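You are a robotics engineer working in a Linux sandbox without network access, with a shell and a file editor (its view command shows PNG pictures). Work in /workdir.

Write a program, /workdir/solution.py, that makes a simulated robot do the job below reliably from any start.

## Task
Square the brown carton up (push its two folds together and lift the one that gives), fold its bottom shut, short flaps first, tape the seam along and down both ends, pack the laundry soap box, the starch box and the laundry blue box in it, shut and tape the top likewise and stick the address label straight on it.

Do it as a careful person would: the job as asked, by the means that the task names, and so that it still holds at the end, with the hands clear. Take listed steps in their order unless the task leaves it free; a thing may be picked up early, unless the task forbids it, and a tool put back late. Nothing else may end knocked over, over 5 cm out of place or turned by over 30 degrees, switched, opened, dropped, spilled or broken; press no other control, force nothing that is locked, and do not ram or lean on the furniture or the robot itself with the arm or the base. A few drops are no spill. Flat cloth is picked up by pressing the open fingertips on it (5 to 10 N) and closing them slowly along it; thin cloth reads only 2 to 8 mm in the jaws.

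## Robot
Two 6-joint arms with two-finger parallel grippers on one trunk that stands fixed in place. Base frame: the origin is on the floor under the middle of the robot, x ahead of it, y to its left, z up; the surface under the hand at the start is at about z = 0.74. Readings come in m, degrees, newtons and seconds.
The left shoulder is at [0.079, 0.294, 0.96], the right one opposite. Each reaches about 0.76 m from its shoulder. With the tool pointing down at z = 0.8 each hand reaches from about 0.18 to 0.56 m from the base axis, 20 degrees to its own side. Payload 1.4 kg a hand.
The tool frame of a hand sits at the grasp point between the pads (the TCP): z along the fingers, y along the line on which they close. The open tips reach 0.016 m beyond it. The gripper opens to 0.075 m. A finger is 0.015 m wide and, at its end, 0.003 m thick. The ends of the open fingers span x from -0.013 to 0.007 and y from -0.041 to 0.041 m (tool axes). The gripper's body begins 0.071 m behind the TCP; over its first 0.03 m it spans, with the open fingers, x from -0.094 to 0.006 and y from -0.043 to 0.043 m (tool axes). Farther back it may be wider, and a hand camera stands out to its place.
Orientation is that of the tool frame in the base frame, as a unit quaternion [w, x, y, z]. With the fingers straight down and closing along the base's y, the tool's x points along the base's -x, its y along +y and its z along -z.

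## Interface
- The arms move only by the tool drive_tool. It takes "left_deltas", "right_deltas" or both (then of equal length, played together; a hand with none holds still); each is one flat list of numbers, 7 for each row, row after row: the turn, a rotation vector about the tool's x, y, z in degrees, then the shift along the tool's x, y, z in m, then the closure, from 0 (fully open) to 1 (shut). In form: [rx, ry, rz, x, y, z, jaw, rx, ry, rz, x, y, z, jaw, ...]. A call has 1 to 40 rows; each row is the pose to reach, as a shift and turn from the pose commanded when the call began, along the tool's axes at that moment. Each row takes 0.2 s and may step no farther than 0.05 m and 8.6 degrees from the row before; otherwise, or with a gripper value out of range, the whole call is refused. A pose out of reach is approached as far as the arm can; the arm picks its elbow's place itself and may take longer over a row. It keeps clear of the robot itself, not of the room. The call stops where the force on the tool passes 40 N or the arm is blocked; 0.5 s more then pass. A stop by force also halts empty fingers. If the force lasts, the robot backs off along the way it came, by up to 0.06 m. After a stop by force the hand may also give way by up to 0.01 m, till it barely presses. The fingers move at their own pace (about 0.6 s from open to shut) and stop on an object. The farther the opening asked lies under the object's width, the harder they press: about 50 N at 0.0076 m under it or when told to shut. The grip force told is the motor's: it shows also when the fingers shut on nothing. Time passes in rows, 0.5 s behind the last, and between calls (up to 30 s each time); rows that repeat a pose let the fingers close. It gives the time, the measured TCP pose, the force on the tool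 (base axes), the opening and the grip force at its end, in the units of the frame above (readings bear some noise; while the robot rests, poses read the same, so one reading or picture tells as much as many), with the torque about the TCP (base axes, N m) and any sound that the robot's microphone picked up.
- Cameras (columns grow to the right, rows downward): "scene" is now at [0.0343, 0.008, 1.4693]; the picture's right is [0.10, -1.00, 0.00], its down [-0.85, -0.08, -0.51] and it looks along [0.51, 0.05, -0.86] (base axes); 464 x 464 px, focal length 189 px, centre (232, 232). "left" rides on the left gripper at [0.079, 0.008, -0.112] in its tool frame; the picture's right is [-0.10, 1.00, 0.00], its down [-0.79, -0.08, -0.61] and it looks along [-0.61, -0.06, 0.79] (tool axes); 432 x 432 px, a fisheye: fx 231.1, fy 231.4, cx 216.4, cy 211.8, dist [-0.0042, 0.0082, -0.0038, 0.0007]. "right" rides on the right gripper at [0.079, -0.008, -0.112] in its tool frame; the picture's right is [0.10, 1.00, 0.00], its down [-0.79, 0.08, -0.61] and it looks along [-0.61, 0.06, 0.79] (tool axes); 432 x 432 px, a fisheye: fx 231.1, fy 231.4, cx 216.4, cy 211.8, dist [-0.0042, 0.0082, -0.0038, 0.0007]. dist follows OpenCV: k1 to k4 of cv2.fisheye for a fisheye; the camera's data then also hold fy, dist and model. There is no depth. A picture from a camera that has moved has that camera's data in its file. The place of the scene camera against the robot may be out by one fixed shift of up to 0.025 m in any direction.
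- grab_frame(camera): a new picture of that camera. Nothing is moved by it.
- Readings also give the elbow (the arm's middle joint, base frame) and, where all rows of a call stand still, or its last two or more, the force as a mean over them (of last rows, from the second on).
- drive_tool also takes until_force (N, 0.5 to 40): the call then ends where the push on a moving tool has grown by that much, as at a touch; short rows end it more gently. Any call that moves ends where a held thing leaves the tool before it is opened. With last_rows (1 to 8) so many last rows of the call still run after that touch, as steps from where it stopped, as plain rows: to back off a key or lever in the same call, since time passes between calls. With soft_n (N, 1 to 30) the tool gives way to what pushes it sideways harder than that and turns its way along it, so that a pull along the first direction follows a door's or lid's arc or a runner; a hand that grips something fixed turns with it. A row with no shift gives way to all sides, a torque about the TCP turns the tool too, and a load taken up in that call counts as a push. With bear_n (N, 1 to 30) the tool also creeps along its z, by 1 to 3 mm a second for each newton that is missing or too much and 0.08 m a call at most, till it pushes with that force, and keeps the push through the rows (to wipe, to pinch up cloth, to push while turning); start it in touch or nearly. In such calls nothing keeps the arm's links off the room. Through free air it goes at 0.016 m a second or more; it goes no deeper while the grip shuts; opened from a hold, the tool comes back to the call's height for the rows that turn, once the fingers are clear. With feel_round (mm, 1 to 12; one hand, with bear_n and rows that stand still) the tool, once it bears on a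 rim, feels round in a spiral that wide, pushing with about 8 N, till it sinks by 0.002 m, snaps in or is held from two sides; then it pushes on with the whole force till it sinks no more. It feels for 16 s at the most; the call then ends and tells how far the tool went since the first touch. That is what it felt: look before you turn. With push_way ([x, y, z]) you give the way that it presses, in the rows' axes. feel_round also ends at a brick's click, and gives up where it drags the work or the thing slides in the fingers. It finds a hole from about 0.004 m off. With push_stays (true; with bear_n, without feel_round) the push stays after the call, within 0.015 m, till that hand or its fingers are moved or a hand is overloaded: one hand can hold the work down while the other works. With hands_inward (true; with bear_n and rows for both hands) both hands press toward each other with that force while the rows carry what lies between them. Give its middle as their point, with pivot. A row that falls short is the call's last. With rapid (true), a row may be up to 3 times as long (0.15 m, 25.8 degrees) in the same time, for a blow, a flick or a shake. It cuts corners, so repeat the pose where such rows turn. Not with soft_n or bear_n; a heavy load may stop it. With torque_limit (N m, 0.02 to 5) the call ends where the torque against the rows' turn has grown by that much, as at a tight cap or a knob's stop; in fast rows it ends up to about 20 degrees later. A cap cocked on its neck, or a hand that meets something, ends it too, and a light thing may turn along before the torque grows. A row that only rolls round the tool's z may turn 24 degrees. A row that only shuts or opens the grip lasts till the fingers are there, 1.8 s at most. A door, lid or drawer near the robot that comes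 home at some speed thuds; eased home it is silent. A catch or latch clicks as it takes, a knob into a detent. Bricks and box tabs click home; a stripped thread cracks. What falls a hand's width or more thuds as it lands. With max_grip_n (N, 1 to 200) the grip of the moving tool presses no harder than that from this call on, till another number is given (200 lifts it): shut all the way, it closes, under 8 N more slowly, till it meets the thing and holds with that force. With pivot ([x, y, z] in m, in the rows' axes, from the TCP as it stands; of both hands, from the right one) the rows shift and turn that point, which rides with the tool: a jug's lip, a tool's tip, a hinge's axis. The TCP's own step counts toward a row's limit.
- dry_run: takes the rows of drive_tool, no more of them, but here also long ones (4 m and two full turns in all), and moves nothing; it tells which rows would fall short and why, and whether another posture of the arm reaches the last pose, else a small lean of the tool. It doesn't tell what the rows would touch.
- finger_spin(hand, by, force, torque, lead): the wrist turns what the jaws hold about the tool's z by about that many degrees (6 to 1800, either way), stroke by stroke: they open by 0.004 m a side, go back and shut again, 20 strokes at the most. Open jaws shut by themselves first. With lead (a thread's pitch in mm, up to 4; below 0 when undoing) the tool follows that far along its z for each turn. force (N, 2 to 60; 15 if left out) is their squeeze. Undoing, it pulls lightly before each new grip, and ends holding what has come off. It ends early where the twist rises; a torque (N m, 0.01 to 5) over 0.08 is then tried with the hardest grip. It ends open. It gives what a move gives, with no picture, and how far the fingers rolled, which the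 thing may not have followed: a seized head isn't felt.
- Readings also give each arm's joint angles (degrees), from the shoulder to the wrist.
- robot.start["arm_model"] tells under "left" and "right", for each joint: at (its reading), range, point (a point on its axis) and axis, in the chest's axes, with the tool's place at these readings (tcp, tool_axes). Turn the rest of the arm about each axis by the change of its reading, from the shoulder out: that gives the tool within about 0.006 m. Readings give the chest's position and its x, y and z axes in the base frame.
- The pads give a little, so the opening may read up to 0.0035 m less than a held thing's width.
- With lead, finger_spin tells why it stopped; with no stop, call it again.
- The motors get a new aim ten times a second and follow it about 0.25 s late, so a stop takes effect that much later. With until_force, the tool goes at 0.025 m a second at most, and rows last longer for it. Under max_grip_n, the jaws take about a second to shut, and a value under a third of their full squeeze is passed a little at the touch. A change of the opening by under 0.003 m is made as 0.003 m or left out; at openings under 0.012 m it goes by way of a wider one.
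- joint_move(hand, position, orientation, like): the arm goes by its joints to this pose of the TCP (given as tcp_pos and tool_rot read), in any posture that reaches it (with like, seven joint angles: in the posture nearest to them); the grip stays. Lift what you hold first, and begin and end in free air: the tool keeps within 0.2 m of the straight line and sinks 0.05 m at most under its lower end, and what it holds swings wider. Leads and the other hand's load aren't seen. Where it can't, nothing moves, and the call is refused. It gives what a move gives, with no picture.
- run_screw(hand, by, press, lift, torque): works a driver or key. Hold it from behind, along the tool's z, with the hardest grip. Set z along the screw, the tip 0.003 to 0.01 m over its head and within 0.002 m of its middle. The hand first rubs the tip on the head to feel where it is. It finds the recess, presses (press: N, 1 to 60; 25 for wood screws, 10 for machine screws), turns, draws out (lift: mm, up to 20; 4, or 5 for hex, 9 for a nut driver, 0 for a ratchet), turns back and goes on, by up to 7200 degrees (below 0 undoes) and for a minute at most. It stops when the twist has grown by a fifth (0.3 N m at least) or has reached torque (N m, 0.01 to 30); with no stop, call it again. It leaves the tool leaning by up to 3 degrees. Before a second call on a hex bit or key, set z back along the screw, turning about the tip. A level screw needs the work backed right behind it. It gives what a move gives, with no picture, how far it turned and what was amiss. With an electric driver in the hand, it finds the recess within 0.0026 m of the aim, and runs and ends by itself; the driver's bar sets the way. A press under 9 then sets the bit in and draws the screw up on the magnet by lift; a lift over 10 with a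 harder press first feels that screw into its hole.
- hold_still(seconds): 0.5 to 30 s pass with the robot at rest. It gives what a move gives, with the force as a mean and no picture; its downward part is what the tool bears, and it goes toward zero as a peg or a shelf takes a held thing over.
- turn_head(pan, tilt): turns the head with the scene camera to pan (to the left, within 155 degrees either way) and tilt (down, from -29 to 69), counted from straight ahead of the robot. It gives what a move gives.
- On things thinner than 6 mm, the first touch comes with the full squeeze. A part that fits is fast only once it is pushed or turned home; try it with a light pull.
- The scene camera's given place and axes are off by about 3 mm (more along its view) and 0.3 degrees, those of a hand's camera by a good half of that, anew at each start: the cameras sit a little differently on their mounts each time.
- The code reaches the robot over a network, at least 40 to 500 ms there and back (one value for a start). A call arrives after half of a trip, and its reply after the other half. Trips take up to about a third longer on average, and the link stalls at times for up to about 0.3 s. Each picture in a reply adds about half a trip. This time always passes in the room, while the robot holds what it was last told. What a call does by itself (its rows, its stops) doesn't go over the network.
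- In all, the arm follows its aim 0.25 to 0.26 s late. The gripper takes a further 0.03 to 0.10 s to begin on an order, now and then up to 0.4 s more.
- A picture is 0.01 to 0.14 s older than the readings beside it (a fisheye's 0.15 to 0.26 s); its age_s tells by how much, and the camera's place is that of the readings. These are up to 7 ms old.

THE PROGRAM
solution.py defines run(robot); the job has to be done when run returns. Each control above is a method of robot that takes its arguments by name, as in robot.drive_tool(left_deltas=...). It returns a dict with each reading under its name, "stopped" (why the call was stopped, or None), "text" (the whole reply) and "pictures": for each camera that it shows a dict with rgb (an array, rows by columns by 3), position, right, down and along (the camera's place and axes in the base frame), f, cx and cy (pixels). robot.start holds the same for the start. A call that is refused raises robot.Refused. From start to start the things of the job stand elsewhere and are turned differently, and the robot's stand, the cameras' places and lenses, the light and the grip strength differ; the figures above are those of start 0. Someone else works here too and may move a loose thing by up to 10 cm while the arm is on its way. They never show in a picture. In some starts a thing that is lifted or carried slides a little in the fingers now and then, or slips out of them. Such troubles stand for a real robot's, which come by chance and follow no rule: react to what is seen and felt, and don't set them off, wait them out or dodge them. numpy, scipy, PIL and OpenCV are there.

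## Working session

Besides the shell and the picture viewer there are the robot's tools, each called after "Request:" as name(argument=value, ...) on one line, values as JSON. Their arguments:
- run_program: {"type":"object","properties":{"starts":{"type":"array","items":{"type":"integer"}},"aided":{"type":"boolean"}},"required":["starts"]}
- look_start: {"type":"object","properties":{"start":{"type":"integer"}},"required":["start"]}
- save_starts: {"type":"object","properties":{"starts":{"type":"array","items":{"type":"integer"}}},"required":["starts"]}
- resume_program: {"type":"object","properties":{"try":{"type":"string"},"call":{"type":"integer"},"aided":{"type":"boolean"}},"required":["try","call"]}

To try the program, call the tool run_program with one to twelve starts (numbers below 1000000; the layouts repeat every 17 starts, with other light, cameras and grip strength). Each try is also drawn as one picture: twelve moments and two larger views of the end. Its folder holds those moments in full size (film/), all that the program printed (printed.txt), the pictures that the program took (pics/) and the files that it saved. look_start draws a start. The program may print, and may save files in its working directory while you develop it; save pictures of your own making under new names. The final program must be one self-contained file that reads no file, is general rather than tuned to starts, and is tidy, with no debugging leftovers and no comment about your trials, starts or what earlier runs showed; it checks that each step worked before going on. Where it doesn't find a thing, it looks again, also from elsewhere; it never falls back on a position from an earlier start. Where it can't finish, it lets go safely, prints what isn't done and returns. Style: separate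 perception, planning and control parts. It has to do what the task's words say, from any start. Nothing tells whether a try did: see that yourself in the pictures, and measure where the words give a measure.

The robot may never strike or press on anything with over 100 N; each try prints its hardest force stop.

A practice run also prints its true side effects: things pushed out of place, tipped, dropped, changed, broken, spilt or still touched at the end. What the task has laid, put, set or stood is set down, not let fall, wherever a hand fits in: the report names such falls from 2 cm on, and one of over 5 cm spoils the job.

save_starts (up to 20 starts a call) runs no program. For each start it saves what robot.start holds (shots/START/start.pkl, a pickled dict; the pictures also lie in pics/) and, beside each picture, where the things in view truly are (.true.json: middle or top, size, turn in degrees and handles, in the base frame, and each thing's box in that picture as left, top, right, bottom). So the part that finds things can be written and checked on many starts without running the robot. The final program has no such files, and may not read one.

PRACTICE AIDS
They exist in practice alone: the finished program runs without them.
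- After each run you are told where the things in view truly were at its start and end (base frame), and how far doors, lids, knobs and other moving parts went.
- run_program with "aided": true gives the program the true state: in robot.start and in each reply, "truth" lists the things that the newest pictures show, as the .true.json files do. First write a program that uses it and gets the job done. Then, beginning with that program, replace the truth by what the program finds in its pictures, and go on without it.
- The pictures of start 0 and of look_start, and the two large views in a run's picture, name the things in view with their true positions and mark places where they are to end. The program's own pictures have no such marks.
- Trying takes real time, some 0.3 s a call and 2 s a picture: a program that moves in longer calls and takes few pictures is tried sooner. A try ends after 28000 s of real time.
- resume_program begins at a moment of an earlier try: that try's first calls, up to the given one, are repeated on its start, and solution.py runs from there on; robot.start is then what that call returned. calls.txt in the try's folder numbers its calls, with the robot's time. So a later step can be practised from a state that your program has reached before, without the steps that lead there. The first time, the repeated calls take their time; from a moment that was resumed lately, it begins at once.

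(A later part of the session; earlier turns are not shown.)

```bash
cd /workdir && cat lib/70_job.py | head -300
```

```text
# ============================================================================
# The job
# ============================================================================

HEAD_POSES = ((-10, 50), (-40, 52), (25, 52), (-10, 66))
OVERBEND = 137   # the carton is pushed so far past square that it springs back to square
SQUARE_ENOUGH = 70   # from here on the folded flaps pull it square
FOLD_FORCE = ((2.5, 7), (3.5, 11), (5, 15), (7, 18), (10, 18), (15, 16), (21, 12.5), (30, 9), (45, 8.5))   # the carton's angle and the push
BOX_GRIP = 25
TRIES = 5

# The way of the gun's roller in the seam's frame: x, z, the gun's lean, and the push along x and z
TAPE_ON = ((0.135, -0.04, 12, 0, 0), (0.128, -0.04, 11, 0, 0), (0.116, -0.04, 10, -4, 0), (0.116, -0.04, 10, -7, 0), (0.116, -0.026, 10, -7, 0),
           (0.116, -0.012, 10, -6, 0), (0.116, 0, 10, -3, 0), (0.114, 0.018, 11, -1, 0), (0.102, 0.018, 12, 0, 0), (0.09, 0.016, 13, 0, 0),
           (0.085, 0.012, 13, 0, -5), (0.07, 0.012, 15, 0, -8), (0.05, 0.012, 17, 0, -10), (0.025, 0.012, 19, 0, -10))
TAPE_ALONG = ((0, 0.012, 25, 0, -10), (-0.025, 0.012, 30, 0, -10), (-0.048, 0.012, 35, 0, -10), (-0.066, 0.012, 40, 0, -9), (-0.08, 0.012, 44, 0, -7),
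              (-0.09, 0.012, 47, 0, -5))
TAPE_DOWN = ((-0.098, 0.012, 50, 0, -3), (-0.106, 0.013, 53, 0, -1), (-0.116, 0.01, 56, 0, 0), (-0.121, 0, 57, 0, 0), (-0.119, -0.008, 57, 1, 0),
             (-0.116, -0.01, 57, 4, 0), (-0.116, -0.025, 56, 5, 0), (-0.116, -0.04, 55, 5, 0), (-0.116, -0.055, 53, 5, 0))
TAPE_CUT = ((-0.116, -0.06, 48, 5, 0), (-0.117, -0.06, 42, 5, 0), (-0.12, -0.06, 36, 6, 0), (-0.123, -0.06, 30, 6, 0))


class Job:
    def __init__(self, robot):
        self.scene = Scene(robot.start)
        self.hands = Hands(robot, self.scene)
        self.gun_home = self.gun_rest = self.work_pose = None

    # ---- Looking ----

    def park(self, *arms):
        for arm in sorted(arms, key=lambda arm: -arm.side * arm.pose.p[1]):
            pose = Pose((0.12, 0.52 * arm.side, 1.0), pointing(60 * arm.side, 0))
            if arm.pose.gap(pose)[0] > 0.04:
                self.hands.travel(arm, pose)

    def close_view(self, arms, target, azimuth, elevation, distance):
        """A view of a point through the camera of one of the arms, and that arm."""
        choice = plan_view(self.scene, arms, target, azimuth, elevation, distance)
        self.park(*(other for other in self.scene.arms if other is not choice.arm))
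        self.hands.travel(choice.arm, choice.plan, 0)
        return self.hands.picture(choice.arm), choice.arm

    def look_inside(self):
        scene = self.scene
        scene.note_contents(*self.close_view(scene.arms, scene.carton.pose.p, yaw_of(seam_of(scene.carton, TOP).x) + 180, 82, 0.3))

    def survey(self, wanted, fallen=False):
        """Finds things afresh with the arms out of the way; for those that are not seen the head turns and the hands go to look."""
        scene, hands = self.scene, self.hands
        self.park(*scene.arms)
        for pan, tilt in HEAD_POSES:
            hands.call("turn_head", pan=pan, tilt=tilt)
            wanted = scene.discover(hands.picture(), None, wanted, fallen)
            if not wanted:
                break
        hands.call("turn_head", pan=HEAD_POSES[0][0], tilt=HEAD_POSES[0][1])
        wanted = [thing for thing in wanted if thing is not scene.leaflet]
        if wanted and scene.carton.found and scene.carton.upper_end() == TOP:
            self.look_inside()
            wanted = [thing for thing in wanted if thing not in scene.boxes or not thing.packed]
        for y in (0.1, -0.2, 0.4, -0.5):
            if wanted:
                wanted = scene.discover(*self.close_view(scene.arms, vec(0.45, y, TABLE_Z), 180, 75, 0.42), wanted, fallen)
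        if wanted:
            raise Failed("can't find the " + " and the ".join(thing.name for thing in wanted), wanted[0])

    def sight(self, thing, arm=None, doubt=0.005):
        """Looks at a thing through an arm's camera or the scene camera, and makes sure that it is where it should be."""
        for scale in (1, 2.5):
            self.scene.belief.loosen(thing, scale * (0.7 * GRIPPED if thing.holder else RESTING * doubt))
            count, share = self.hands.look(arm)[thing]
            if count >= 10 and share >= 0.45:
                return
        raise Failed(f"the {thing.name} is not where it should be", thing)

    # ---- Mishaps ----

    def let_go(self, arm):
        """Puts down what a hand still holds, and takes the hand away."""
        scene, hands = self.scene, self.hands
        for thing in scene.held_by(arm):
            if arm.opening > 0.012:
                hands.travel(arm, thing.rest.shifted(0.06 * Z) * thing.local.inv())
                self.lower(thing, thing.rest, 0.02)
            else:
                scene.put(thing, thing.rest, 0.01)
                thing.found = False
        if hands.jaw[arm] < arm.opening - 0.001:
            hands.grip(arm, arm.opening + 0.015)
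            hands.move(arm, arm.pose.backed(0.055), until_force=20)
        for away in (arm.pose.backed(0.04), arm.pose.backed(0.04).shifted(0.06 * Z)):
            try:
                return self.park(arm)
            except Failed:
                hands.move(arm, away, until_force=20)
        self.park(arm)

    def recover(self, doubted):
        """Frees the hands and makes out how things now lie, above all the one in doubt."""
        scene = self.scene
        self.hands.wait(1)
        for arm in sorted(scene.arms, key=lambda arm: len(scene.held_by(arm))):
            self.let_go(arm)
        for thing in scene.things():
            scene.belief.loosen(thing, RESTING * 0.003)
        seen = self.hands.look()
        loose = [thing for thing in scene.marks if thing is not scene.leaflet and not (thing in scene.boxes and thing.packed)]
        scene.guesses = {thing: [] for thing in loose if thing is doubted}
        strays = [thing for thing in loose if not thing.found or (seen[thing][1] < 0.5 and (seen[thing][0] > 15 or thing is doubted))]
        if strays:
            self.survey(strays, fallen=True)
        for thing in [thing for thing in scene.guesses if thing.found]:
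            count, share = scene.reconsider(*self.close_view(scene.arms, thing.pose.p, 180, 60, 0.34 if thing is scene.carton else 0.24), thing)
            if count < 10 or share < 0.4:
                thing.found = False
                raise Failed(f"can't make out how the {thing.name} lies", thing)
        self.park(*scene.arms)

    def attempt(self, step):
        mishap = None
        for _ in range(TRIES):
            try:
                if mishap:
                    self.recover(mishap.thing or self.scene.carton)
                return step()
            except Failed as failure:
                print(f"Mishap: {failure}")
                SPY.say('MISHAP', failure)  # DEV
                mishap = failure
        raise mishap

    # ---- Taking and putting ----

    def take(self, arm, thing, grip, width, force):
        hands = self.hands
        hands.travel(arm, (thing.pose * grip).backed(0.07), min(width + 0.03, FULL_OPENING))
        self.sight(thing, arm, 0.012)
        hands.move(arm, (thing.pose * grip).backed(0.035), speed=0.12)
        self.sight(thing, arm)
        hands.settle({arm: (thing.pose * grip).backed(0.03)}, 0.003)
        hands.move(arm, thing.pose * grip)
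        hands.settle({arm: thing.pose * grip}, 0.003)
        hands.grip(arm, 0, force)
        if abs(arm.opening - width) > 0.005:
            raise Failed(f"the hand has not got hold of the {thing.name}", thing)
        self.scene.hold(thing, arm)
        hands.move(arm, arm.pose.shifted(0.06 * Z))
        self.sight(thing, arm)

    def lower(self, thing, pose, clearance):
        """Sets a held thing down at `pose` from above, and lets go of it."""
        arm, hands = thing.holder, self.hands
        grip = thing.local.inv()
        hands.move(arm, pose.shifted(0.012 * Z) * grip)
        hands.settle({arm: pose.shifted(0.012 * Z) * grip}, 0.003)
        hands.touch(arm, pose.shifted(-0.008 * Z) * grip)
        self.scene.put(thing, pose, 0.005)
        hands.grip(arm, arm.opening + clearance)
        hands.move(arm, (pose * grip).backed(0.07), speed=0.12)

    def set_down(self, thing, pose):
        arm = thing.holder
        self.hands.travel(arm, pose.shifted(0.05 * Z) * thing.local.inv())
        self.sight(thing, arm)
        self.lower(thing, pose, 0.025)
        self.sight(thing, arm)

    def feel_table(self, poses, level):
        """Sets shut fingertips on the table below {arm: pose}; returns how far over `level` each seems to stand there."""
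        def height(pose):
            return pose(TIP_CORNERS)[:, 2].min() - level

        poses = {arm: pose.shifted(-height(pose) * Z) for arm, pose in poses.items()}
        self.hands.settle({arm: pose.shifted(0.005 * Z) for arm, pose in poses.items()}, 0.002)
        for arm, pose in poses.items():
            self.hands.touch(arm, pose.shifted(-0.007 * Z))
        heights = {arm: np.clip(height(arm.pose), -0.004, 0.004) for arm in poses}
        self.hands.follow({arm: [pose.shifted((heights[arm] + 0.006) * Z)] for arm, pose in poses.items()})
        return heights

    def pinch_flap(self, arm):
        if self.hands.jaw[arm] > 0:
            self.hands.grip(arm, 0)
        if not 0.0012 < arm.opening < 0.008:
            raise Failed("the hand has not got hold of the flap")

    def move_gun(self, goals):
        gun = self.scene.gun
        choice = plan_gun_move(self.scene, goals)
        grip, goal = choice.plan
        self.take(choice.arm, gun, grip, HANDLE.size[1], FULL_GRIP)
        self.gun_home = self.gun_home or gun.rest
        self.set_down(gun, goal)

    # ---- The steps ----

    def find_things(self):
        self.survey(list(self.scene.marks))

    def make_room(self):
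        for box in self.scene.boxes:
            if norm(box.pose.p[:2] - WORK_PLACE) < ELBOW_ROOM:
                self.hand_on(box, packing=False)
        self.ready_gun()

    def ready_gun(self):
        """The gun goes to a place beside the work, turned so that it can be taken the right way round for taping."""
        self.move_gun(gun_rests(self.scene))
        self.gun_rest = self.scene.gun.pose

    def square(self):
        scene, hands, carton = self.scene, self.hands, self.scene.carton
        left, right = scene.arms
        if carton.square > SQUARE_ENOUGH:
            return
        *choices, shift = plan_squaring(scene, OVERBEND)
        at, ground = {choice.arm: choice.plan for choice in choices}, dict.fromkeys(scene.arms, 0.0)
        start = FLAT if carton.square < 10 else carton.square

        def stop(arm, angle, force, up=0.0, down=0.0):
            """The left finger stays low till the carton gives; the right one closes the gap to it."""
            low = at[left](angle, 0.002, ground[left] + np.interp(angle, (15, 28, 75, 90), (0.0005, 0.009, 0.009, 0.003)))
            high = at[right](angle, -0.006, ground[right] + up)
            way = unit(low[1] - high[1])
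            if arm is left:
                return Stop(low[0], loads=[(-min(force, 18) * way * (1, 1, 0) - force / 4 * (angle < 12) * Z, low[1])])
            return Stop(high[0], loads=[(force * way - down * Z, high[1])])

        def push(*stages):
            """Returns how far apart the fingertips then are."""
            hands.follow({arm: [stop(arm, *stage) for stage in stages] for arm in scene.arms}, speed=0.06, spin=15)
            SPY.say('push', stages[-1], *(np.round(1000 * (arm.pose(TIP) - at[arm](stages[-1][0])[0](TIP)) @ carton.pose.R) for arm in scene.arms))  # DEV
            return norm(left.pose(TIP) - right.pose(TIP))

        def open_up(effort, up):
            """Pushes the folds of the flat carton together; tells whether it has given."""
            hands.follow({arm: [at[arm](FLAT, 0.012, 0.012)[0]] for arm in scene.arms})
            for arm in scene.arms:
                self.sight(carton, arm, 0.003)
            ground.update(self.feel_table({arm: at[arm](FLAT, 0.012)[0] for arm in scene.arms}, carton.pose.p[2] - carton.height))
            hands.settle({left: at[left](FLAT, 0.004, ground[left] + 0.003)[0], right: at[right](FLAT, 0.006, ground[right] + up)[0]}, 0.0012)
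            span = push((FLAT, 0, up), (FLAT, 4, up))
            stages = [(angle, effort * force, up) for angle, force in FOLD_FORCE]
            if span - push(*stages[:3]) < 0.015 and span - push(*stages[3:5]) < 0.03 and span - push(*stages[5:]) > 0.012:
                return True
            push((20, 5, up), (FLAT, 5, up + 0.004), (FLAT, 0, up + 0.004))
            hands.follow({arm: [at[arm](FLAT, 0.008, 0.012)[0]] for arm in scene.arms})
            return False

        def bend(angle, down):
            return stop(right, angle, max(0, 3 - abs(angle - 92) / 10), 0, down)

        for arm in scene.arms:
            hands.travel(arm, at[arm](start, 0.015, 0.045)[0], 0)
            self.sight(carton, arm, 0.012)
        if start > FLAT:
            hands.settle({arm: at[arm](start, 0.015, 0.009 * (arm is left))[0] for arm in scene.arms}, 0.002)
            push((start, 0), (start, 5))
        elif not any(open_up(*tactic) for tactic in ((1.0, 0.002), (1.15, 0.0), (1.25, 0.004))):
            raise Failed("the carton doesn't open")
        push(*((angle, force) for angle, force in ((45, 8.5), (60, 8.5), (75, 8), (85, 6), (90, 5)) if angle > start))
        hands.move(right, bend(92, 8), speed=0.05, spin=12)
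        hands.move(left, at[left](90, 0.02, 0.01)[0], at[left](90, 0.04, 0.04)[0])
        bends = [bend(angle, np.interp(angle, (100, 140), (8, 4))) for angle in np.linspace(100, OVERBEND, 6)]
        returns = [bend(angle, 2) for angle in np.linspace(OVERBEND - 10, 95, 5)]
        returns += [at[right](88, -0.002)[0], at[right](80, 0.04, 0.03)[0]]
        scene.put(carton, carton.pose * Pose(shift + 0.005 * X), 0.008)
        scene.expect(SQUARE, 92, 4)
        self.park(left)
        hands.move(right, *bends, speed=0.07, spin=12)
        hands.move(right, *returns, speed=0.07, spin=12)
        scene.expect(SQUARE, 80, 7)
        self.sight(carton, None, 0.01)
        if carton.square < SQUARE_ENOUGH:
            raise Failed("the carton is not square")

    def stand_up(self, end):
        """Stands the lying carton up at the place of work, with that end up."""
        scene, hands, carton = self.scene, self.hands, self.scene.carton
        if carton.upper_end() == end:
            return
        self.square()
        choice = plan_work_place(scene, end, plan_turn)
        arm, turn, wall = choice.arm, choice.plan, upper_wall(carton)
        self.park(*(other for other in scene.arms if other is not arm))
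        hands.travel(arm, turn.entry(FLAP + 0.025)[0], FULL_OPENING)
        self.sight(carton, arm, 0.012)
        hands.settle({arm: turn.entry(FLAP + 0.02)[0]}, 0.003)
        hands.move(arm, turn.entry()[0])
        hands.move(arm, Stop(turn.entry()[1], 0.02), speed=0.04)
        self.pinch_flap(arm)
        self.work_pose = turn.goal
        hands.move(arm, *turn.poses[:-1], turn.poses[-1].shifted(0.012 * Z), speed=0.1)
        hands.touch(arm, turn.poses[-1].shifted(-0.005 * Z))
        scene.put(carton, turn.goal, 0.012)
        scene.expect(carton.slot(end, wall), -5, 6)
        scene.expect(SQUARE, carton.square, 8 if end == BOTTOM else 0.5)
```

```bash
cd /workdir && cat lib/70_job.py | tail -n +301; cat lib/99_dev.py
```

```text
        hands.grip(arm, 0.03)
        hands.move(arm, turn.poses[-1].backed(0.03).shifted(0.045 * Z), speed=0.12)
        self.park(arm)
        self.sight(carton)

    def fold_short(self, end, wall):
        scene, hands, carton = self.scene, self.hands, self.scene.carton
        choice = plan_stroke(scene, end, wall)
        arm, at = choice.arm, choice.plan
        self.park(*(other for other in scene.arms if other is not arm))
        angles = [angle for angle in STROKE[:None if end == BOTTOM else -2] if angle > carton.angle(end, wall) - 15]
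        hands.travel(arm, at(angles[0])[0].shifted(0.025 * Z), 0)
        self.sight(carton, arm, 0.01)
        hands.settle({arm: at(angles[0])[0].shifted(0.015 * Z)}, 0.003)
        hands.move(arm, *(Stop(pose, loads=[load]) for pose, load in map(at, angles)), speed=0.06, spin=20)
        hands.move(arm, *(at(angle)[0].shifted(up * Z) for angle, up in ((90, 0.005), (60, 0.02), (50, 0.06))), speed=0.1)
        scene.expect(carton.slot(end, wall), 70, 10)
        scene.reshape(np.clip(carton.square, 87, 93), 3 if end == BOTTOM else 0.5)
        self.sight(carton, arm, 0.015)
        if carton.angle(end, wall) < 55:
            raise Failed("a short flap has not stayed folded")

    def take_flap(self, at, end, wall):
        """The left hand pinches a long flap; returns the flap's angle."""
        hands, carton, left = self.hands, self.scene.carton, self.scene.left
        hands.travel(left, at(carton.angle(end, wall)).backed(0.05), 0.04)
        self.sight(carton, left, 0.01)
        angle = carton.angle(end, wall)
        hands.settle({left: at(angle).backed(0.035)}, 0.003)
        hands.move(left, at(angle))
        hands.settle({left: at(angle)}, 0.002)
        self.pinch_flap(left)
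        return angle

    def bend_flap(self, at, end, wall, angles, down):
        """The pinching hand folds a long flap, and presses down so that the carton doesn't tip."""
        carton, stops = self.scene.carton, []
        for angle in angles:
            flap = carton.pose * carton.flap(end, wall, angle)
            force = flap.y * crease_moment(wall, angle) / 0.056
            stops.append(Stop(at(angle), loads=[(force, flap(0.056 * Z)), (-force, flap.p), (-down * (0.1 + angle / 80) * Z, (flap.p + at(angle).p) / 2)]))
        self.hands.move(self.scene.left, *stops, spin=25)
        self.pinch_flap(self.scene.left)
        self.scene.expect(carton.slot(end, wall), angles[-1], 3)

    def fold_long(self, end):
        """The first long flap is folded over the held short ones and then held down while the second is folded."""
        scene, hands, carton = self.scene, self.hands, self.scene.carton
        left, right = scene.arms
        first, second = long_walls(carton)
        first_pinch, second_pinch, holding, pressing = plan_long_flaps(scene, end)

        def pressed(angle):
            pose, point = pressing.plan(angle)
            return Stop(pose, loads=[(-crease_moment(first, angle) / (0.05 * sin(angle)) * Z, point)])

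        self.park(right)
        at = first_pinch.plan
        start = self.take_flap(at, end, first)
        if start < HALF_SHUT - 10:
            hands.travel(right, holding.plan(0.09), FULL_OPENING)
            self.sight(carton, right)
            hands.move(right, holding.plan(0.04))
            hands.settle({right: holding.plan(0.035)}, 0.002)
            hands.move(right, *(Stop(holding.plan(up), loads=[(-force * Z, holding.plan(up)(TIP))]) for up, force in ((0.015, 3), (0, 9))), speed=0.05)
            self.bend_flap(at, end, first, np.linspace(start, HALF_SHUT, 4)[1:], 4)
            hands.move(right, holding.plan(0.02), holding.plan(0.09))
        last = first_pinch.values["last"]
        self.bend_flap(at, end, first, np.linspace(max(start, HALF_SHUT), last, 4)[1:], 4)
        for wall in SHORT_WALLS:
            scene.expect(carton.slot(end, wall), 88, 3)
        hands.travel(right, pressing.plan(last, 0.035)[0], 0)
        self.sight(carton, right)
        hands.settle({right: pressing.plan(last, 0.015)[0]}, 0.003)
        hands.move(right, pressed(last), speed=0.05)
        hands.move(left, Stop(at(last), 0.012), at(last).backed(0.05))
        hands.move(right, pressed((last + 89) / 2), pressed(89), speed=0.05)
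        scene.expect(carton.slot(end, first), 88, 3)
        at = second_pinch.plan
        start = self.take_flap(at, end, second)
        self.bend_flap(at, end, second, [*np.linspace(start, second_pinch.values["last"], 6)[1:], 60, HALF_SHUT], 2)
        hands.move(right, *(pressing.plan(angle, up)[0] for angle, up in ((75, 0), (55, 0.003), (HALF_SHUT, 0.04))))
        way = [carton.pose.toward(self.work_pose, t) * carton.pose.inv() * at(HALF_SHUT) for t in (0.25, 0.5, 0.75, 1)]
        hands.move(left, *way, spin=20)
        hands.grip(left, 0.02)
        hands.move(left, way[-1].backed(0.05), speed=0.12)
        scene.put(carton, self.work_pose, 0.006)
        for wall, angle in ((first, 43), (second, 37)):
            scene.expect(carton.slot(end, wall), angle, 7)
        self.sight(carton, left)
        if min(carton.angle(end, wall) for wall in LONG_WALLS) < 22:
            raise Failed("a long flap has not stayed folded")

    def press_seam(self, end):
        scene, hands, carton = self.scene, self.hands, self.scene.carton
        left, at = scene.left, plan_pincer(scene, end).plan
        hands.travel(left, at(0, 0.035)[0], FULL_OPENING)
        self.sight(carton, left, 0.01)
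        hands.settle({left: at(0, 0.02)[0]}, 0.002)
        stops = []
        for progress in np.linspace(0, 1, 6):
            pose, point, opening = at(progress)
            stops.append(Stop(pose, opening, [(-24 * progress * Z, point)]))
        hands.move(left, *stops, speed=0.04)
        for wall in range(4):
            scene.expect(carton.slot(end, wall), 90, 2)
        scene.reshape(90, 1)
        self.sight(carton, left, 0.004)

    def roll(self, end, way, fix):
        """Takes the gun's roller along a way. `fix` is the shift that keeps it on that way where it doesn't press."""
        scene, hands, gun = self.scene, self.hands, self.scene.gun
        for x, z, lean, *push in way:
            seam, force = seam_of(scene.carton, end), vec(push[0], 0, push[1])
            pose = gun_at(seam, x, z, lean).shifted(seam.R @ fix)
            with suppress(Failed):
                hands.move(scene.right, Stop(pose * gun.local.inv(), loads=[(seam.R @ force, pose(ROLLER))]), speed=0.04, spin=20)
            if scene.right.opening < 0.012:
                raise Failed("the tape gun has slipped out of the hand", gun)
            if "snap" in hands.heard:
                return True
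            scene.belief.loosen(gun, 0.15 * GRIPPED)
            hands.look(scene.right)
            error = vec(x, 0, z) - seam_of(scene.carton, end).inv()(gun.pose(ROLLER))
            free = (np.abs(force) < 2.5) | (X * error * force > 0)
            fix[:] = np.clip(fix + 0.6 * error * free, -0.02, 0.02)
            SPY.roller((x, z, lean), scene, end, fix)  # DEV
        return False

    def lay_tape(self, end):
        scene, hands, carton, gun = self.scene, self.hands, self.scene.carton, self.scene.gun
        left, right = scene.arms
        if right.margin(gun.pose * TAPING_GRIP, (gun.pose * TAPING_GRIP).backed(0.07)) < 2:
            self.ready_gun()
        self.take(right, gun, TAPING_GRIP, HANDLE.size[1], FULL_GRIP)
        self.press_seam(end)
        hands.travel(right, gun_at(seam_of(carton, end), *GUN_KEYS[0]).shifted(0.02 * seam_of(carton, end).x) * gun.local.inv())
        self.sight(gun, right)
        fix = np.zeros(3)
        self.roll(end, TAPE_ON, fix)
        hands.move(left, left.pose.shifted(0.03 * Z), left.pose.shifted(0.03 * Z).backed(0.04))
        anchor = plan_anchor(scene, end).plan
        hands.travel(left, anchor.shifted(0.03 * Z), 0)
        hands.move(left, anchor, Stop(anchor, loads=[(-14 * Z, anchor(TIP))]), speed=0.04)
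        if not self.roll(end, TAPE_ALONG + TAPE_DOWN + TAPE_CUT, fix):
            raise Failed("the tape has not been cut")
        carton.taped.add(end)
        away = gun.pose.shifted(-0.03 * seam_of(carton, end).x)
        hands.move(right, away * gun.local.inv())
        hands.move(left, anchor.shifted(0.012 * Z))
        self.park(left)
        self.set_down(gun, self.gun_rest)

    def tape(self, end):
        scene, carton = self.scene, self.scene.carton
        if end not in carton.taped:
            self.lay_tape(end)
        for wall in LONG_WALLS:
            scene.expect(carton.slot(end, wall), 87, 10)
        self.sight(carton, None, 0.01)
        if min(carton.angle(end, wall) for wall in LONG_WALLS) < 75:
            carton.taped.remove(end)
            raise Failed("the tape doesn't hold the flaps")
        for wall in range(4):
            scene.expect(carton.slot(end, wall), 90, 0.3)
        for arm in scene.arms:
            seam = seam_of(carton, end)
            scene.absorb(*self.close_view([arm], seam(vec(-arm.side * LENGTH / 2, 0, -0.02)), yaw_of(-arm.side * seam.x), 35, 0.2))
        self.park(*scene.arms)

    def lay_over(self):
        """Lays the carton with its taped bottom up on a side."""
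        scene, hands, carton = self.scene, self.hands, self.scene.carton
        if carton.upper_end() != BOTTOM:
            return
        way, choices = plan_squeeze(scene)
        at = {choice.arm: choice.plan for choice in choices}
        for arm in scene.arms:
            hands.travel(arm, at[arm](0, 0.03), 0)
            self.sight(carton, arm, 0.008)
        way[0], last = carton.pose, len(way) - 1
        hands.settle({arm: at[arm](0, 0.012) for arm in at}, 0.002)

        def held(arm, index):
            tip = at[arm](index)(TIP)
            return Stop(at[arm](index), loads=[(9 * unit(at[arm](index, -0.01)(TIP) - tip) + 0.4 * Z, tip)])

        hands.follow({arm: [at[arm](0), held(arm, 0)] for arm in at}, speed=0.04)
        hands.follow({arm: [held(arm, index) for index in range(1, last + 1)] for arm in at}, speed=0.06, spin=20)
        hands.follow({arm: [at[arm](last), at[arm](last, 0.03)] for arm in at}, speed=0.05)
        scene.put(carton, way[last], 0.012)
        self.park(*scene.arms)
        self.sight(carton)

    def hand_on(self, box, packing):
        choice = plan_handing_on(self.scene, box, packing)
        self.park(*(other for other in self.scene.arms if other is not choice.arm))
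        self.take(choice.arm, box, choice.plan.grip, choice.plan.width, BOX_GRIP)
        self.set_down(box, choice.plan.goal())

    def pack(self, box):
        scene, hands, carton = self.scene, self.hands, self.scene.carton
        if box.packed:
            return
        choice = plan_packing(scene, box, box.pose, scene.arms)
        if choice.cost > 22:
            self.hand_on(box, packing=True)
            choice = need(plan_packing(scene, box, box.pose, scene.arms), f"pack the {box.name}")
        arm, carry = choice.arm, choice.plan

        def at(t):
            return carry.above().toward(carry.goal(), t) * grip

        self.park(*(other for other in scene.arms if other is not arm))
        self.take(arm, box, carry.grip, carry.width, BOX_GRIP)
        hands.travel(arm, carry.above() * box.local.inv())
        self.sight(carton, arm, 0.01)
        grip = box.local.inv()
        hands.move(arm, at(0.25), at(0.5), speed=0.1)
        self.sight(box, arm)
        grip = box.local.inv()
        hands.settle({arm: at(0.5)}, 0.002)
        hands.move(arm, at(0.75), at(1), speed=0.06)
        hands.grip(arm, arm.opening + 0.008)
        scene.put(box, Pose((*box.pose.p[:2], TABLE_Z + 2 * CARD + box.height), rot(Z, yaw_of(box.pose.x))), 0.005)
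        hands.move(arm, *map(at, (0.75, 0.5, 0.25, 0)), speed=0.12)
        box.found = False
        scene.note_contents(hands.picture(arm), arm)
        if not box.packed:
            raise Failed(f"the {box.name} is not in the carton", box)

    def stick_label(self):
        scene, hands, carton, feeder = self.scene, self.hands, self.scene.carton, self.scene.feeder
        left, right = scene.arms
        grip = plan_label(scene).plan

        def taking(*shift):
            return feeder.pose * LABEL.pose * Pose(shift) * grip

        def laying(*shift):
            return label_place(carton) * Pose(shift) * grip

        self.park(right)
        hands.travel(left, taking(0, -0.04, 0), 0.026)
        self.sight(feeder, left, 0.012)
        hands.settle({left: taking(0, -0.025, 0)}, 0.002)
        self.sight(feeder, left, 0.002)
        hands.move(left, taking(0, 0, 0), speed=0.04)
        hands.settle({left: taking(0, 0, 0)}, 0.0015)
        hands.grip(left, 0)
        hands.move(left, *(taking(0, y, z) for y, z in ((-0.005, 0.01), (-0.02, 0.03), (-0.05, 0.06), (-0.03, 0.14))), speed=0.03)
        hands.look(left)
        hands.travel(left, laying(0, 0.008, 0.08))
        self.sight(carton, left, 0.008)
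        hands.settle({left: laying(0, 0.008, 0.07)}, 0.0015)
        hands.move(left, *(laying(0, y, z) for y, z in ((0.007, 0.045), (0.003, 0.025), (0, 0.01), (0, 0))), speed=0.03)
        spots = [(cost, label_place(carton)(vec(0, y, 0))) for cost, y in ranked(1.0, 0.025, 0.04, 0.01)]
        press = plan_touch(scene, right, left.body(), point=spots, azimuth=around(yaw_of(carton.pose.p - right.mount), 12, 5, 0.2),
                           tilt=ranked(0.7, 10, 25, 40, 50, 58), roll=[(0, 0)]).plan
        hands.travel(right, press.shifted(0.03 * Z), 0)
        hands.move(right, press, Stop(press, loads=[(-7 * Z, press(TIP))]), speed=0.04)
        hands.move(left, Stop(laying(0, 0, 0.004), 0.014), speed=0.01)
        hands.move(left, laying(0, -0.03, 0.004), laying(0, -0.05, 0.05), speed=0.04)
        self.park(left)
        dabs = []
        for x, y in ((0, 0), (-0.022, -0.04), (0.022, -0.04), (0.022, 0.04), (-0.022, 0.04)):
            dab = tip_on(label_place(carton)(vec(x, y, 0)), press.R)
            dabs += [dab.shifted(0.02 * Z), Stop(dab, loads=[(-6 * Z, dab(TIP))]), dab.shifted(0.02 * Z)]
        hands.move(right, press.shifted(0.02 * Z), *dabs)
        hands.move(right, right.pose.shifted(0.06 * Z))
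        hands.look(right)

    def put_gun_back(self):
        self.move_gun([(0, self.gun_home)])
        self.park(*self.scene.arms)

    def steps(self):
        def shutting(end, name):
            return [*((f"fold a short flap of the {name}", partial(self.fold_short, end, wall)) for wall in SHORT_WALLS),
                    (f"fold the long flaps of the {name}", partial(self.fold_long, end)), (f"tape the {name}", partial(self.tape, end))]

        return [("find the things", self.find_things), ("make room for the work", self.make_room), ("square the carton up", self.square),
                ("stand the carton bottom up", partial(self.stand_up, BOTTOM)), *shutting(BOTTOM, "bottom"),
                ("lay the carton over", self.lay_over), ("stand the carton top up", partial(self.stand_up, TOP)),
                *((f"pack the {box.name}", partial(self.pack, box)) for box in self.scene.boxes), *shutting(TOP, "top"),
                ("stick the label on", self.stick_label), ("put the tape gun back", self.put_gun_back)]


# ---- development only ----
import pickle, time, os, io, base64, zlib, traceback
np.set_printoptions(precision=3, suppress=True, linewidth=200)
def freeze(o):
    class P(pickle.Pickler):
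        def persistent_id(s, o):
            if isinstance(o, Spy): return '@robot'
            if isinstance(o, type) and globals().get(o.__name__) is o and o.__module__ == Pose.__module__: return o.__name__
    b = io.BytesIO(); P(b, 2).dump(o); return zlib.compress(b.getvalue())
def thaw(b, robot=None):
    u = pickle.Unpickler(io.BytesIO(zlib.decompress(b))); u.persistent_load = lambda n: robot if n == '@robot' else globals()[n]
    return u.load()
def r_(v, k=0): return ' '.join(f'{x:.{k}f}' for x in np.ravel(v))
class Spy:
    def __init__(s, robot):
        s.r, s.start, s.Refused, s.n, s.job = robot, robot.start, robot.Refused, 0, None
        s.truth = {}; s.seen = {}; s.note(robot.start); s.f = open('log.txt', 'w'); s.t0 = time.time(); s.time = 0; s.was = ()
        for d in 'ks': os.makedirs(d, exist_ok=True)
    def note(s, rep):
        if rep.get('truth'): s.seen = {t['name']: t for t in rep['truth']}; s.truth.update(s.seen)
    def __getattr__(s, name):
        def call(**kw):
            s.n += 1; rep = getattr(s.r, name)(**kw); s.note(rep); s.time = rep.get('time_s', s.time)
            if name == 'grab_frame':
                c = kw['camera']; s.pic = dict(rep['pictures'][c]); s.camera = c; return rep
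            line = f"{s.n} t{s.time:.0f} {name[:5]} " + ' '.join(f"{k[0].upper()}{len(v) // 7}" if k.endswith('deltas') else f'{k}={v}' for k, v in kw.items())
            for h in ('left', 'right'):
                if h + '_deltas' in kw: line += f" {h[0].upper()}[{r_(rep[h + '_tcp_pos'], 3)} F {r_(rep[h + '_force'])} o{rep[h + '_opening'] * 1000:.1f}]"
            known = ('time_s', 'left_', 'right_', 'chest', 'head pan', 'left joints allow', 'right joints allow', 'taken', 'stops so far')
            extra = [l for l in rep.get('text', '').split('\n') if not l.startswith(known)]
            a = s.angles(); a, s.was = ' '.join(x for x in a.split('|') if x not in s.was), a.split('|')
            s.f.write(line + ' ' + a + (' !! ' + ' | '.join(extra) if extra else '') + '\n'); s.f.flush(); return rep
        return call
    def say(s, *a): s.f.write(f'{s.n} # ' + ' '.join(str(x) for x in a) + '\n'); s.f.flush()
    def roller(s, aim, scene, end, fix):
        T = s.truth; F = seam_of(scene.carton, end); G = scene.gun.pose; t, c = T['blue tape gun'], T['brown carton']
        def res(w):
            R = from_rotvec(w) @ G.R
            return np.r_[(R @ vec(-0.0928, -0.017, 0) - np.subtract(t['handles'][0], t['centre'])) * 1000, np.degrees(np.arccos(R[2, 2])) - t['tilt'], 0.15 * w]
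        from scipy.optimize import least_squares
        w = least_squares(res, np.zeros(3)).x; P = Pose(t['centre'], from_rotvec(w) @ G.R)
        W = scene.carton.pose * scene.carton.wall(FRONT)[0]; E = F.shifted(c['centre'] - W.p).turned(rot(Z, wrap(c['yaw'] - yaw_of(W.x), 180)), vec(*c['centre']))
        g = E.R.T @ P.R
        s.say('roll', r_(np.multiply(aim, (1000, 1000, 1))), '| bel', r_(F.inv()(G(ROLLER)) * 1000), '| true', r_(E.inv()(P(ROLLER)) * 1000), 'L', r_(np.degrees(np.arcsin(g[0, 0]))), 'ax', r_(np.degrees(g[::2, 2])), '| fix', r_(fix * 1000),
              'grip', r_(rotvec(scene.gun.local.R @ TAPING_GRIP.R)))
    def angles(s):
        T = s.truth
        if 'brown carton' not in T: return ''
        g = lambda n: f"{T[n]['now']:.0f}" if n in T else '?'
        fl = lambda e: ','.join(g(f'brown carton {w} {e} flap') for w in ('left', 'back', 'right', 'front')); t = T['brown carton']
        return f"sq{g('brown carton left wall')}|B{fl('bottom')}|T{fl('top')}|@{r_(t['centre'], 3)} y{t['yaw']:.0f} t{t['tilt']:.0f}".replace('-0,', '0,').replace(',-0', ',0')
def spy_on(S):
    absorb, play = Scene.absorb, Hands.play
    def absorbing(scene, view, arm=None):
        pickle.dump(dict(S.pic, truth=list(S.seen.values()), scene=freeze(scene)), open(f'k/{S.n:03d}_{S.camera}.pkl', 'wb'))
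        t = time.time(); seen = absorb(scene, view, arm); out = []
        for th, (n, share) in seen.items():
            T = S.seen.get({'tape gun': 'blue tape gun', 'carton': 'brown carton'}.get(th.name, th.name)); p = th.pose * th.wall(FRONT)[0] if th is scene.carton else th.pose
            if n >= 10 and (share < 0.5 or th.holder or th is scene.carton or np.linalg.norm(p.p - view.pose.p) < 0.26): out.append(f"{th.name.split()[-1 if 'box' not in th.name else -2]} {n}/{share:.2f}" + (f" [{r_((p.p - T['centre']) * 1000)}]" if T else ''))
        S.f.write(f"{S.n} look {S.camera} {' '.join(out)} A {r_(scene.carton.values[6:]).replace('-0', '0')}\n")
        im = cv2.resize(np.uint8(view.rgb), None, fx=1.5, fy=1.5, interpolation=cv2.INTER_CUBIC); o = getattr(view, 'outline', None)
        if o is not None:
            for p, m, b in zip(view.project(o.points([t.blocks() for t in o.things])), view.matched, o.border):
                cv2.circle(im, tuple(int(v * 16) for v in (p + 0.5) * 1.5 - 0.5), 14, ((0, 255, 255) if b else (255, 255, 0)) if m > 0.5 else (255, 0, 0) if b else (255, 0, 255), -1, cv2.LINE_AA, 4)
        cv2.imwrite(f'k/{S.n:03d}.jpg', im[..., ::-1]); return seen
    def playing(hands, rows, **options):
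        before = {arm: arm.joints for arm in rows}; play(hands, rows, **options)
        for arm, steps in rows.items():
            J = [arm.joints_read(p) for p, _ in steps[-6:]]
            open('lag.txt', 'a').write(f"{S.n} {arm.side} {r_(arm.joints, 2)} {r_(J[-1] - arm.joints, 2)} {r_(J[-1] - J[0], 2)} {r_(hands.give[arm], 2)}\n")
    Scene.absorb, Hands.play = absorbing, playing
    for name in [n for n in globals() if n.startswith('plan_')]:
        def told(*a, f=globals()[name], name=name, **k):
            top = not S.busy; S.busy = True; t = time.time()
            try: r = f(*a, **k)
            finally: S.busy = not top
            cs = [r] if isinstance(r, Choice) else [c for x in r for c in (x if isinstance(x, list) else [x]) if isinstance(c, Choice)]
            if top and name == 'plan_work_place': S.say('goal', r.plan.goal.p, round(yaw_of(r.plan.goal.x)))
            if top: S.say(name, *[f"{c.arm and c.arm.name} c{c.cost:.1f} " + ' '.join(f'{k}={v:.3g}' for k, v in (c.values or {}).items() if np.isscalar(v)) for c in cs], f'({time.time() - t:.0f}s)')
            return r
        globals()[name] = told
def run(robot):
    S = Spy(robot); S.busy = False; first = 0; st = robot.start
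    if SAVED and st['time_s'] > 1:
        off = lambda s: abs(s[3] - st['time_s']) / 1000 + sum(norm(a.reading.p - st[a.name + '_tcp_pos']) for a in s[2].scene.arms)
        best = min(((*thaw(base64.b64decode(b), S), t) for t, b in SAVED), key=off); S.n, first, job, _ = best; S.say('state off', round(off(best), 4))
    else: job = Job(S)
    spy_on(S); globals()['SPY'] = S
    if 'experiment' in globals():
        try: return experiment(job)
        except Exception as e: return S.say('FAILED', repr(e), traceback.format_exc())
    for index, (name, step) in list(enumerate(job.steps()))[first:LAST + 1]:
        open(f's/{index}', 'wb').write(freeze((S.n, index, job))); open('s/index', 'a').write(f'{index} {S.n} {S.time:.1f}\n')
        S.say('=====', index, name, f'real {time.time() - S.t0:.0f}')
        globals()['MAX_ROWS'] = 3 if index in FINE else 40
        try: job.attempt(step) if RETRY else step()
        except Exception as e:
            S.say('FAILED', repr(e), traceback.format_exc() if not isinstance(e, Failed) else ''); print('FAILED', index, name, e)
            for c in ('scene', 'left', 'right'): cv2.imwrite(f'k/end_{c}.jpg', np.asarray(S.grab_frame(camera=c)['pictures'][c]['rgb'])[..., ::-1])
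            return
    open(f's/{index + 1}', 'wb').write(freeze((S.n, index + 1, job))); open('s/index', 'a').write(f'{index + 1} {S.n} {S.time:.1f}\n')
    S.say('===== end', f'real {time.time() - S.t0:.0f}'); print('done', index)
```

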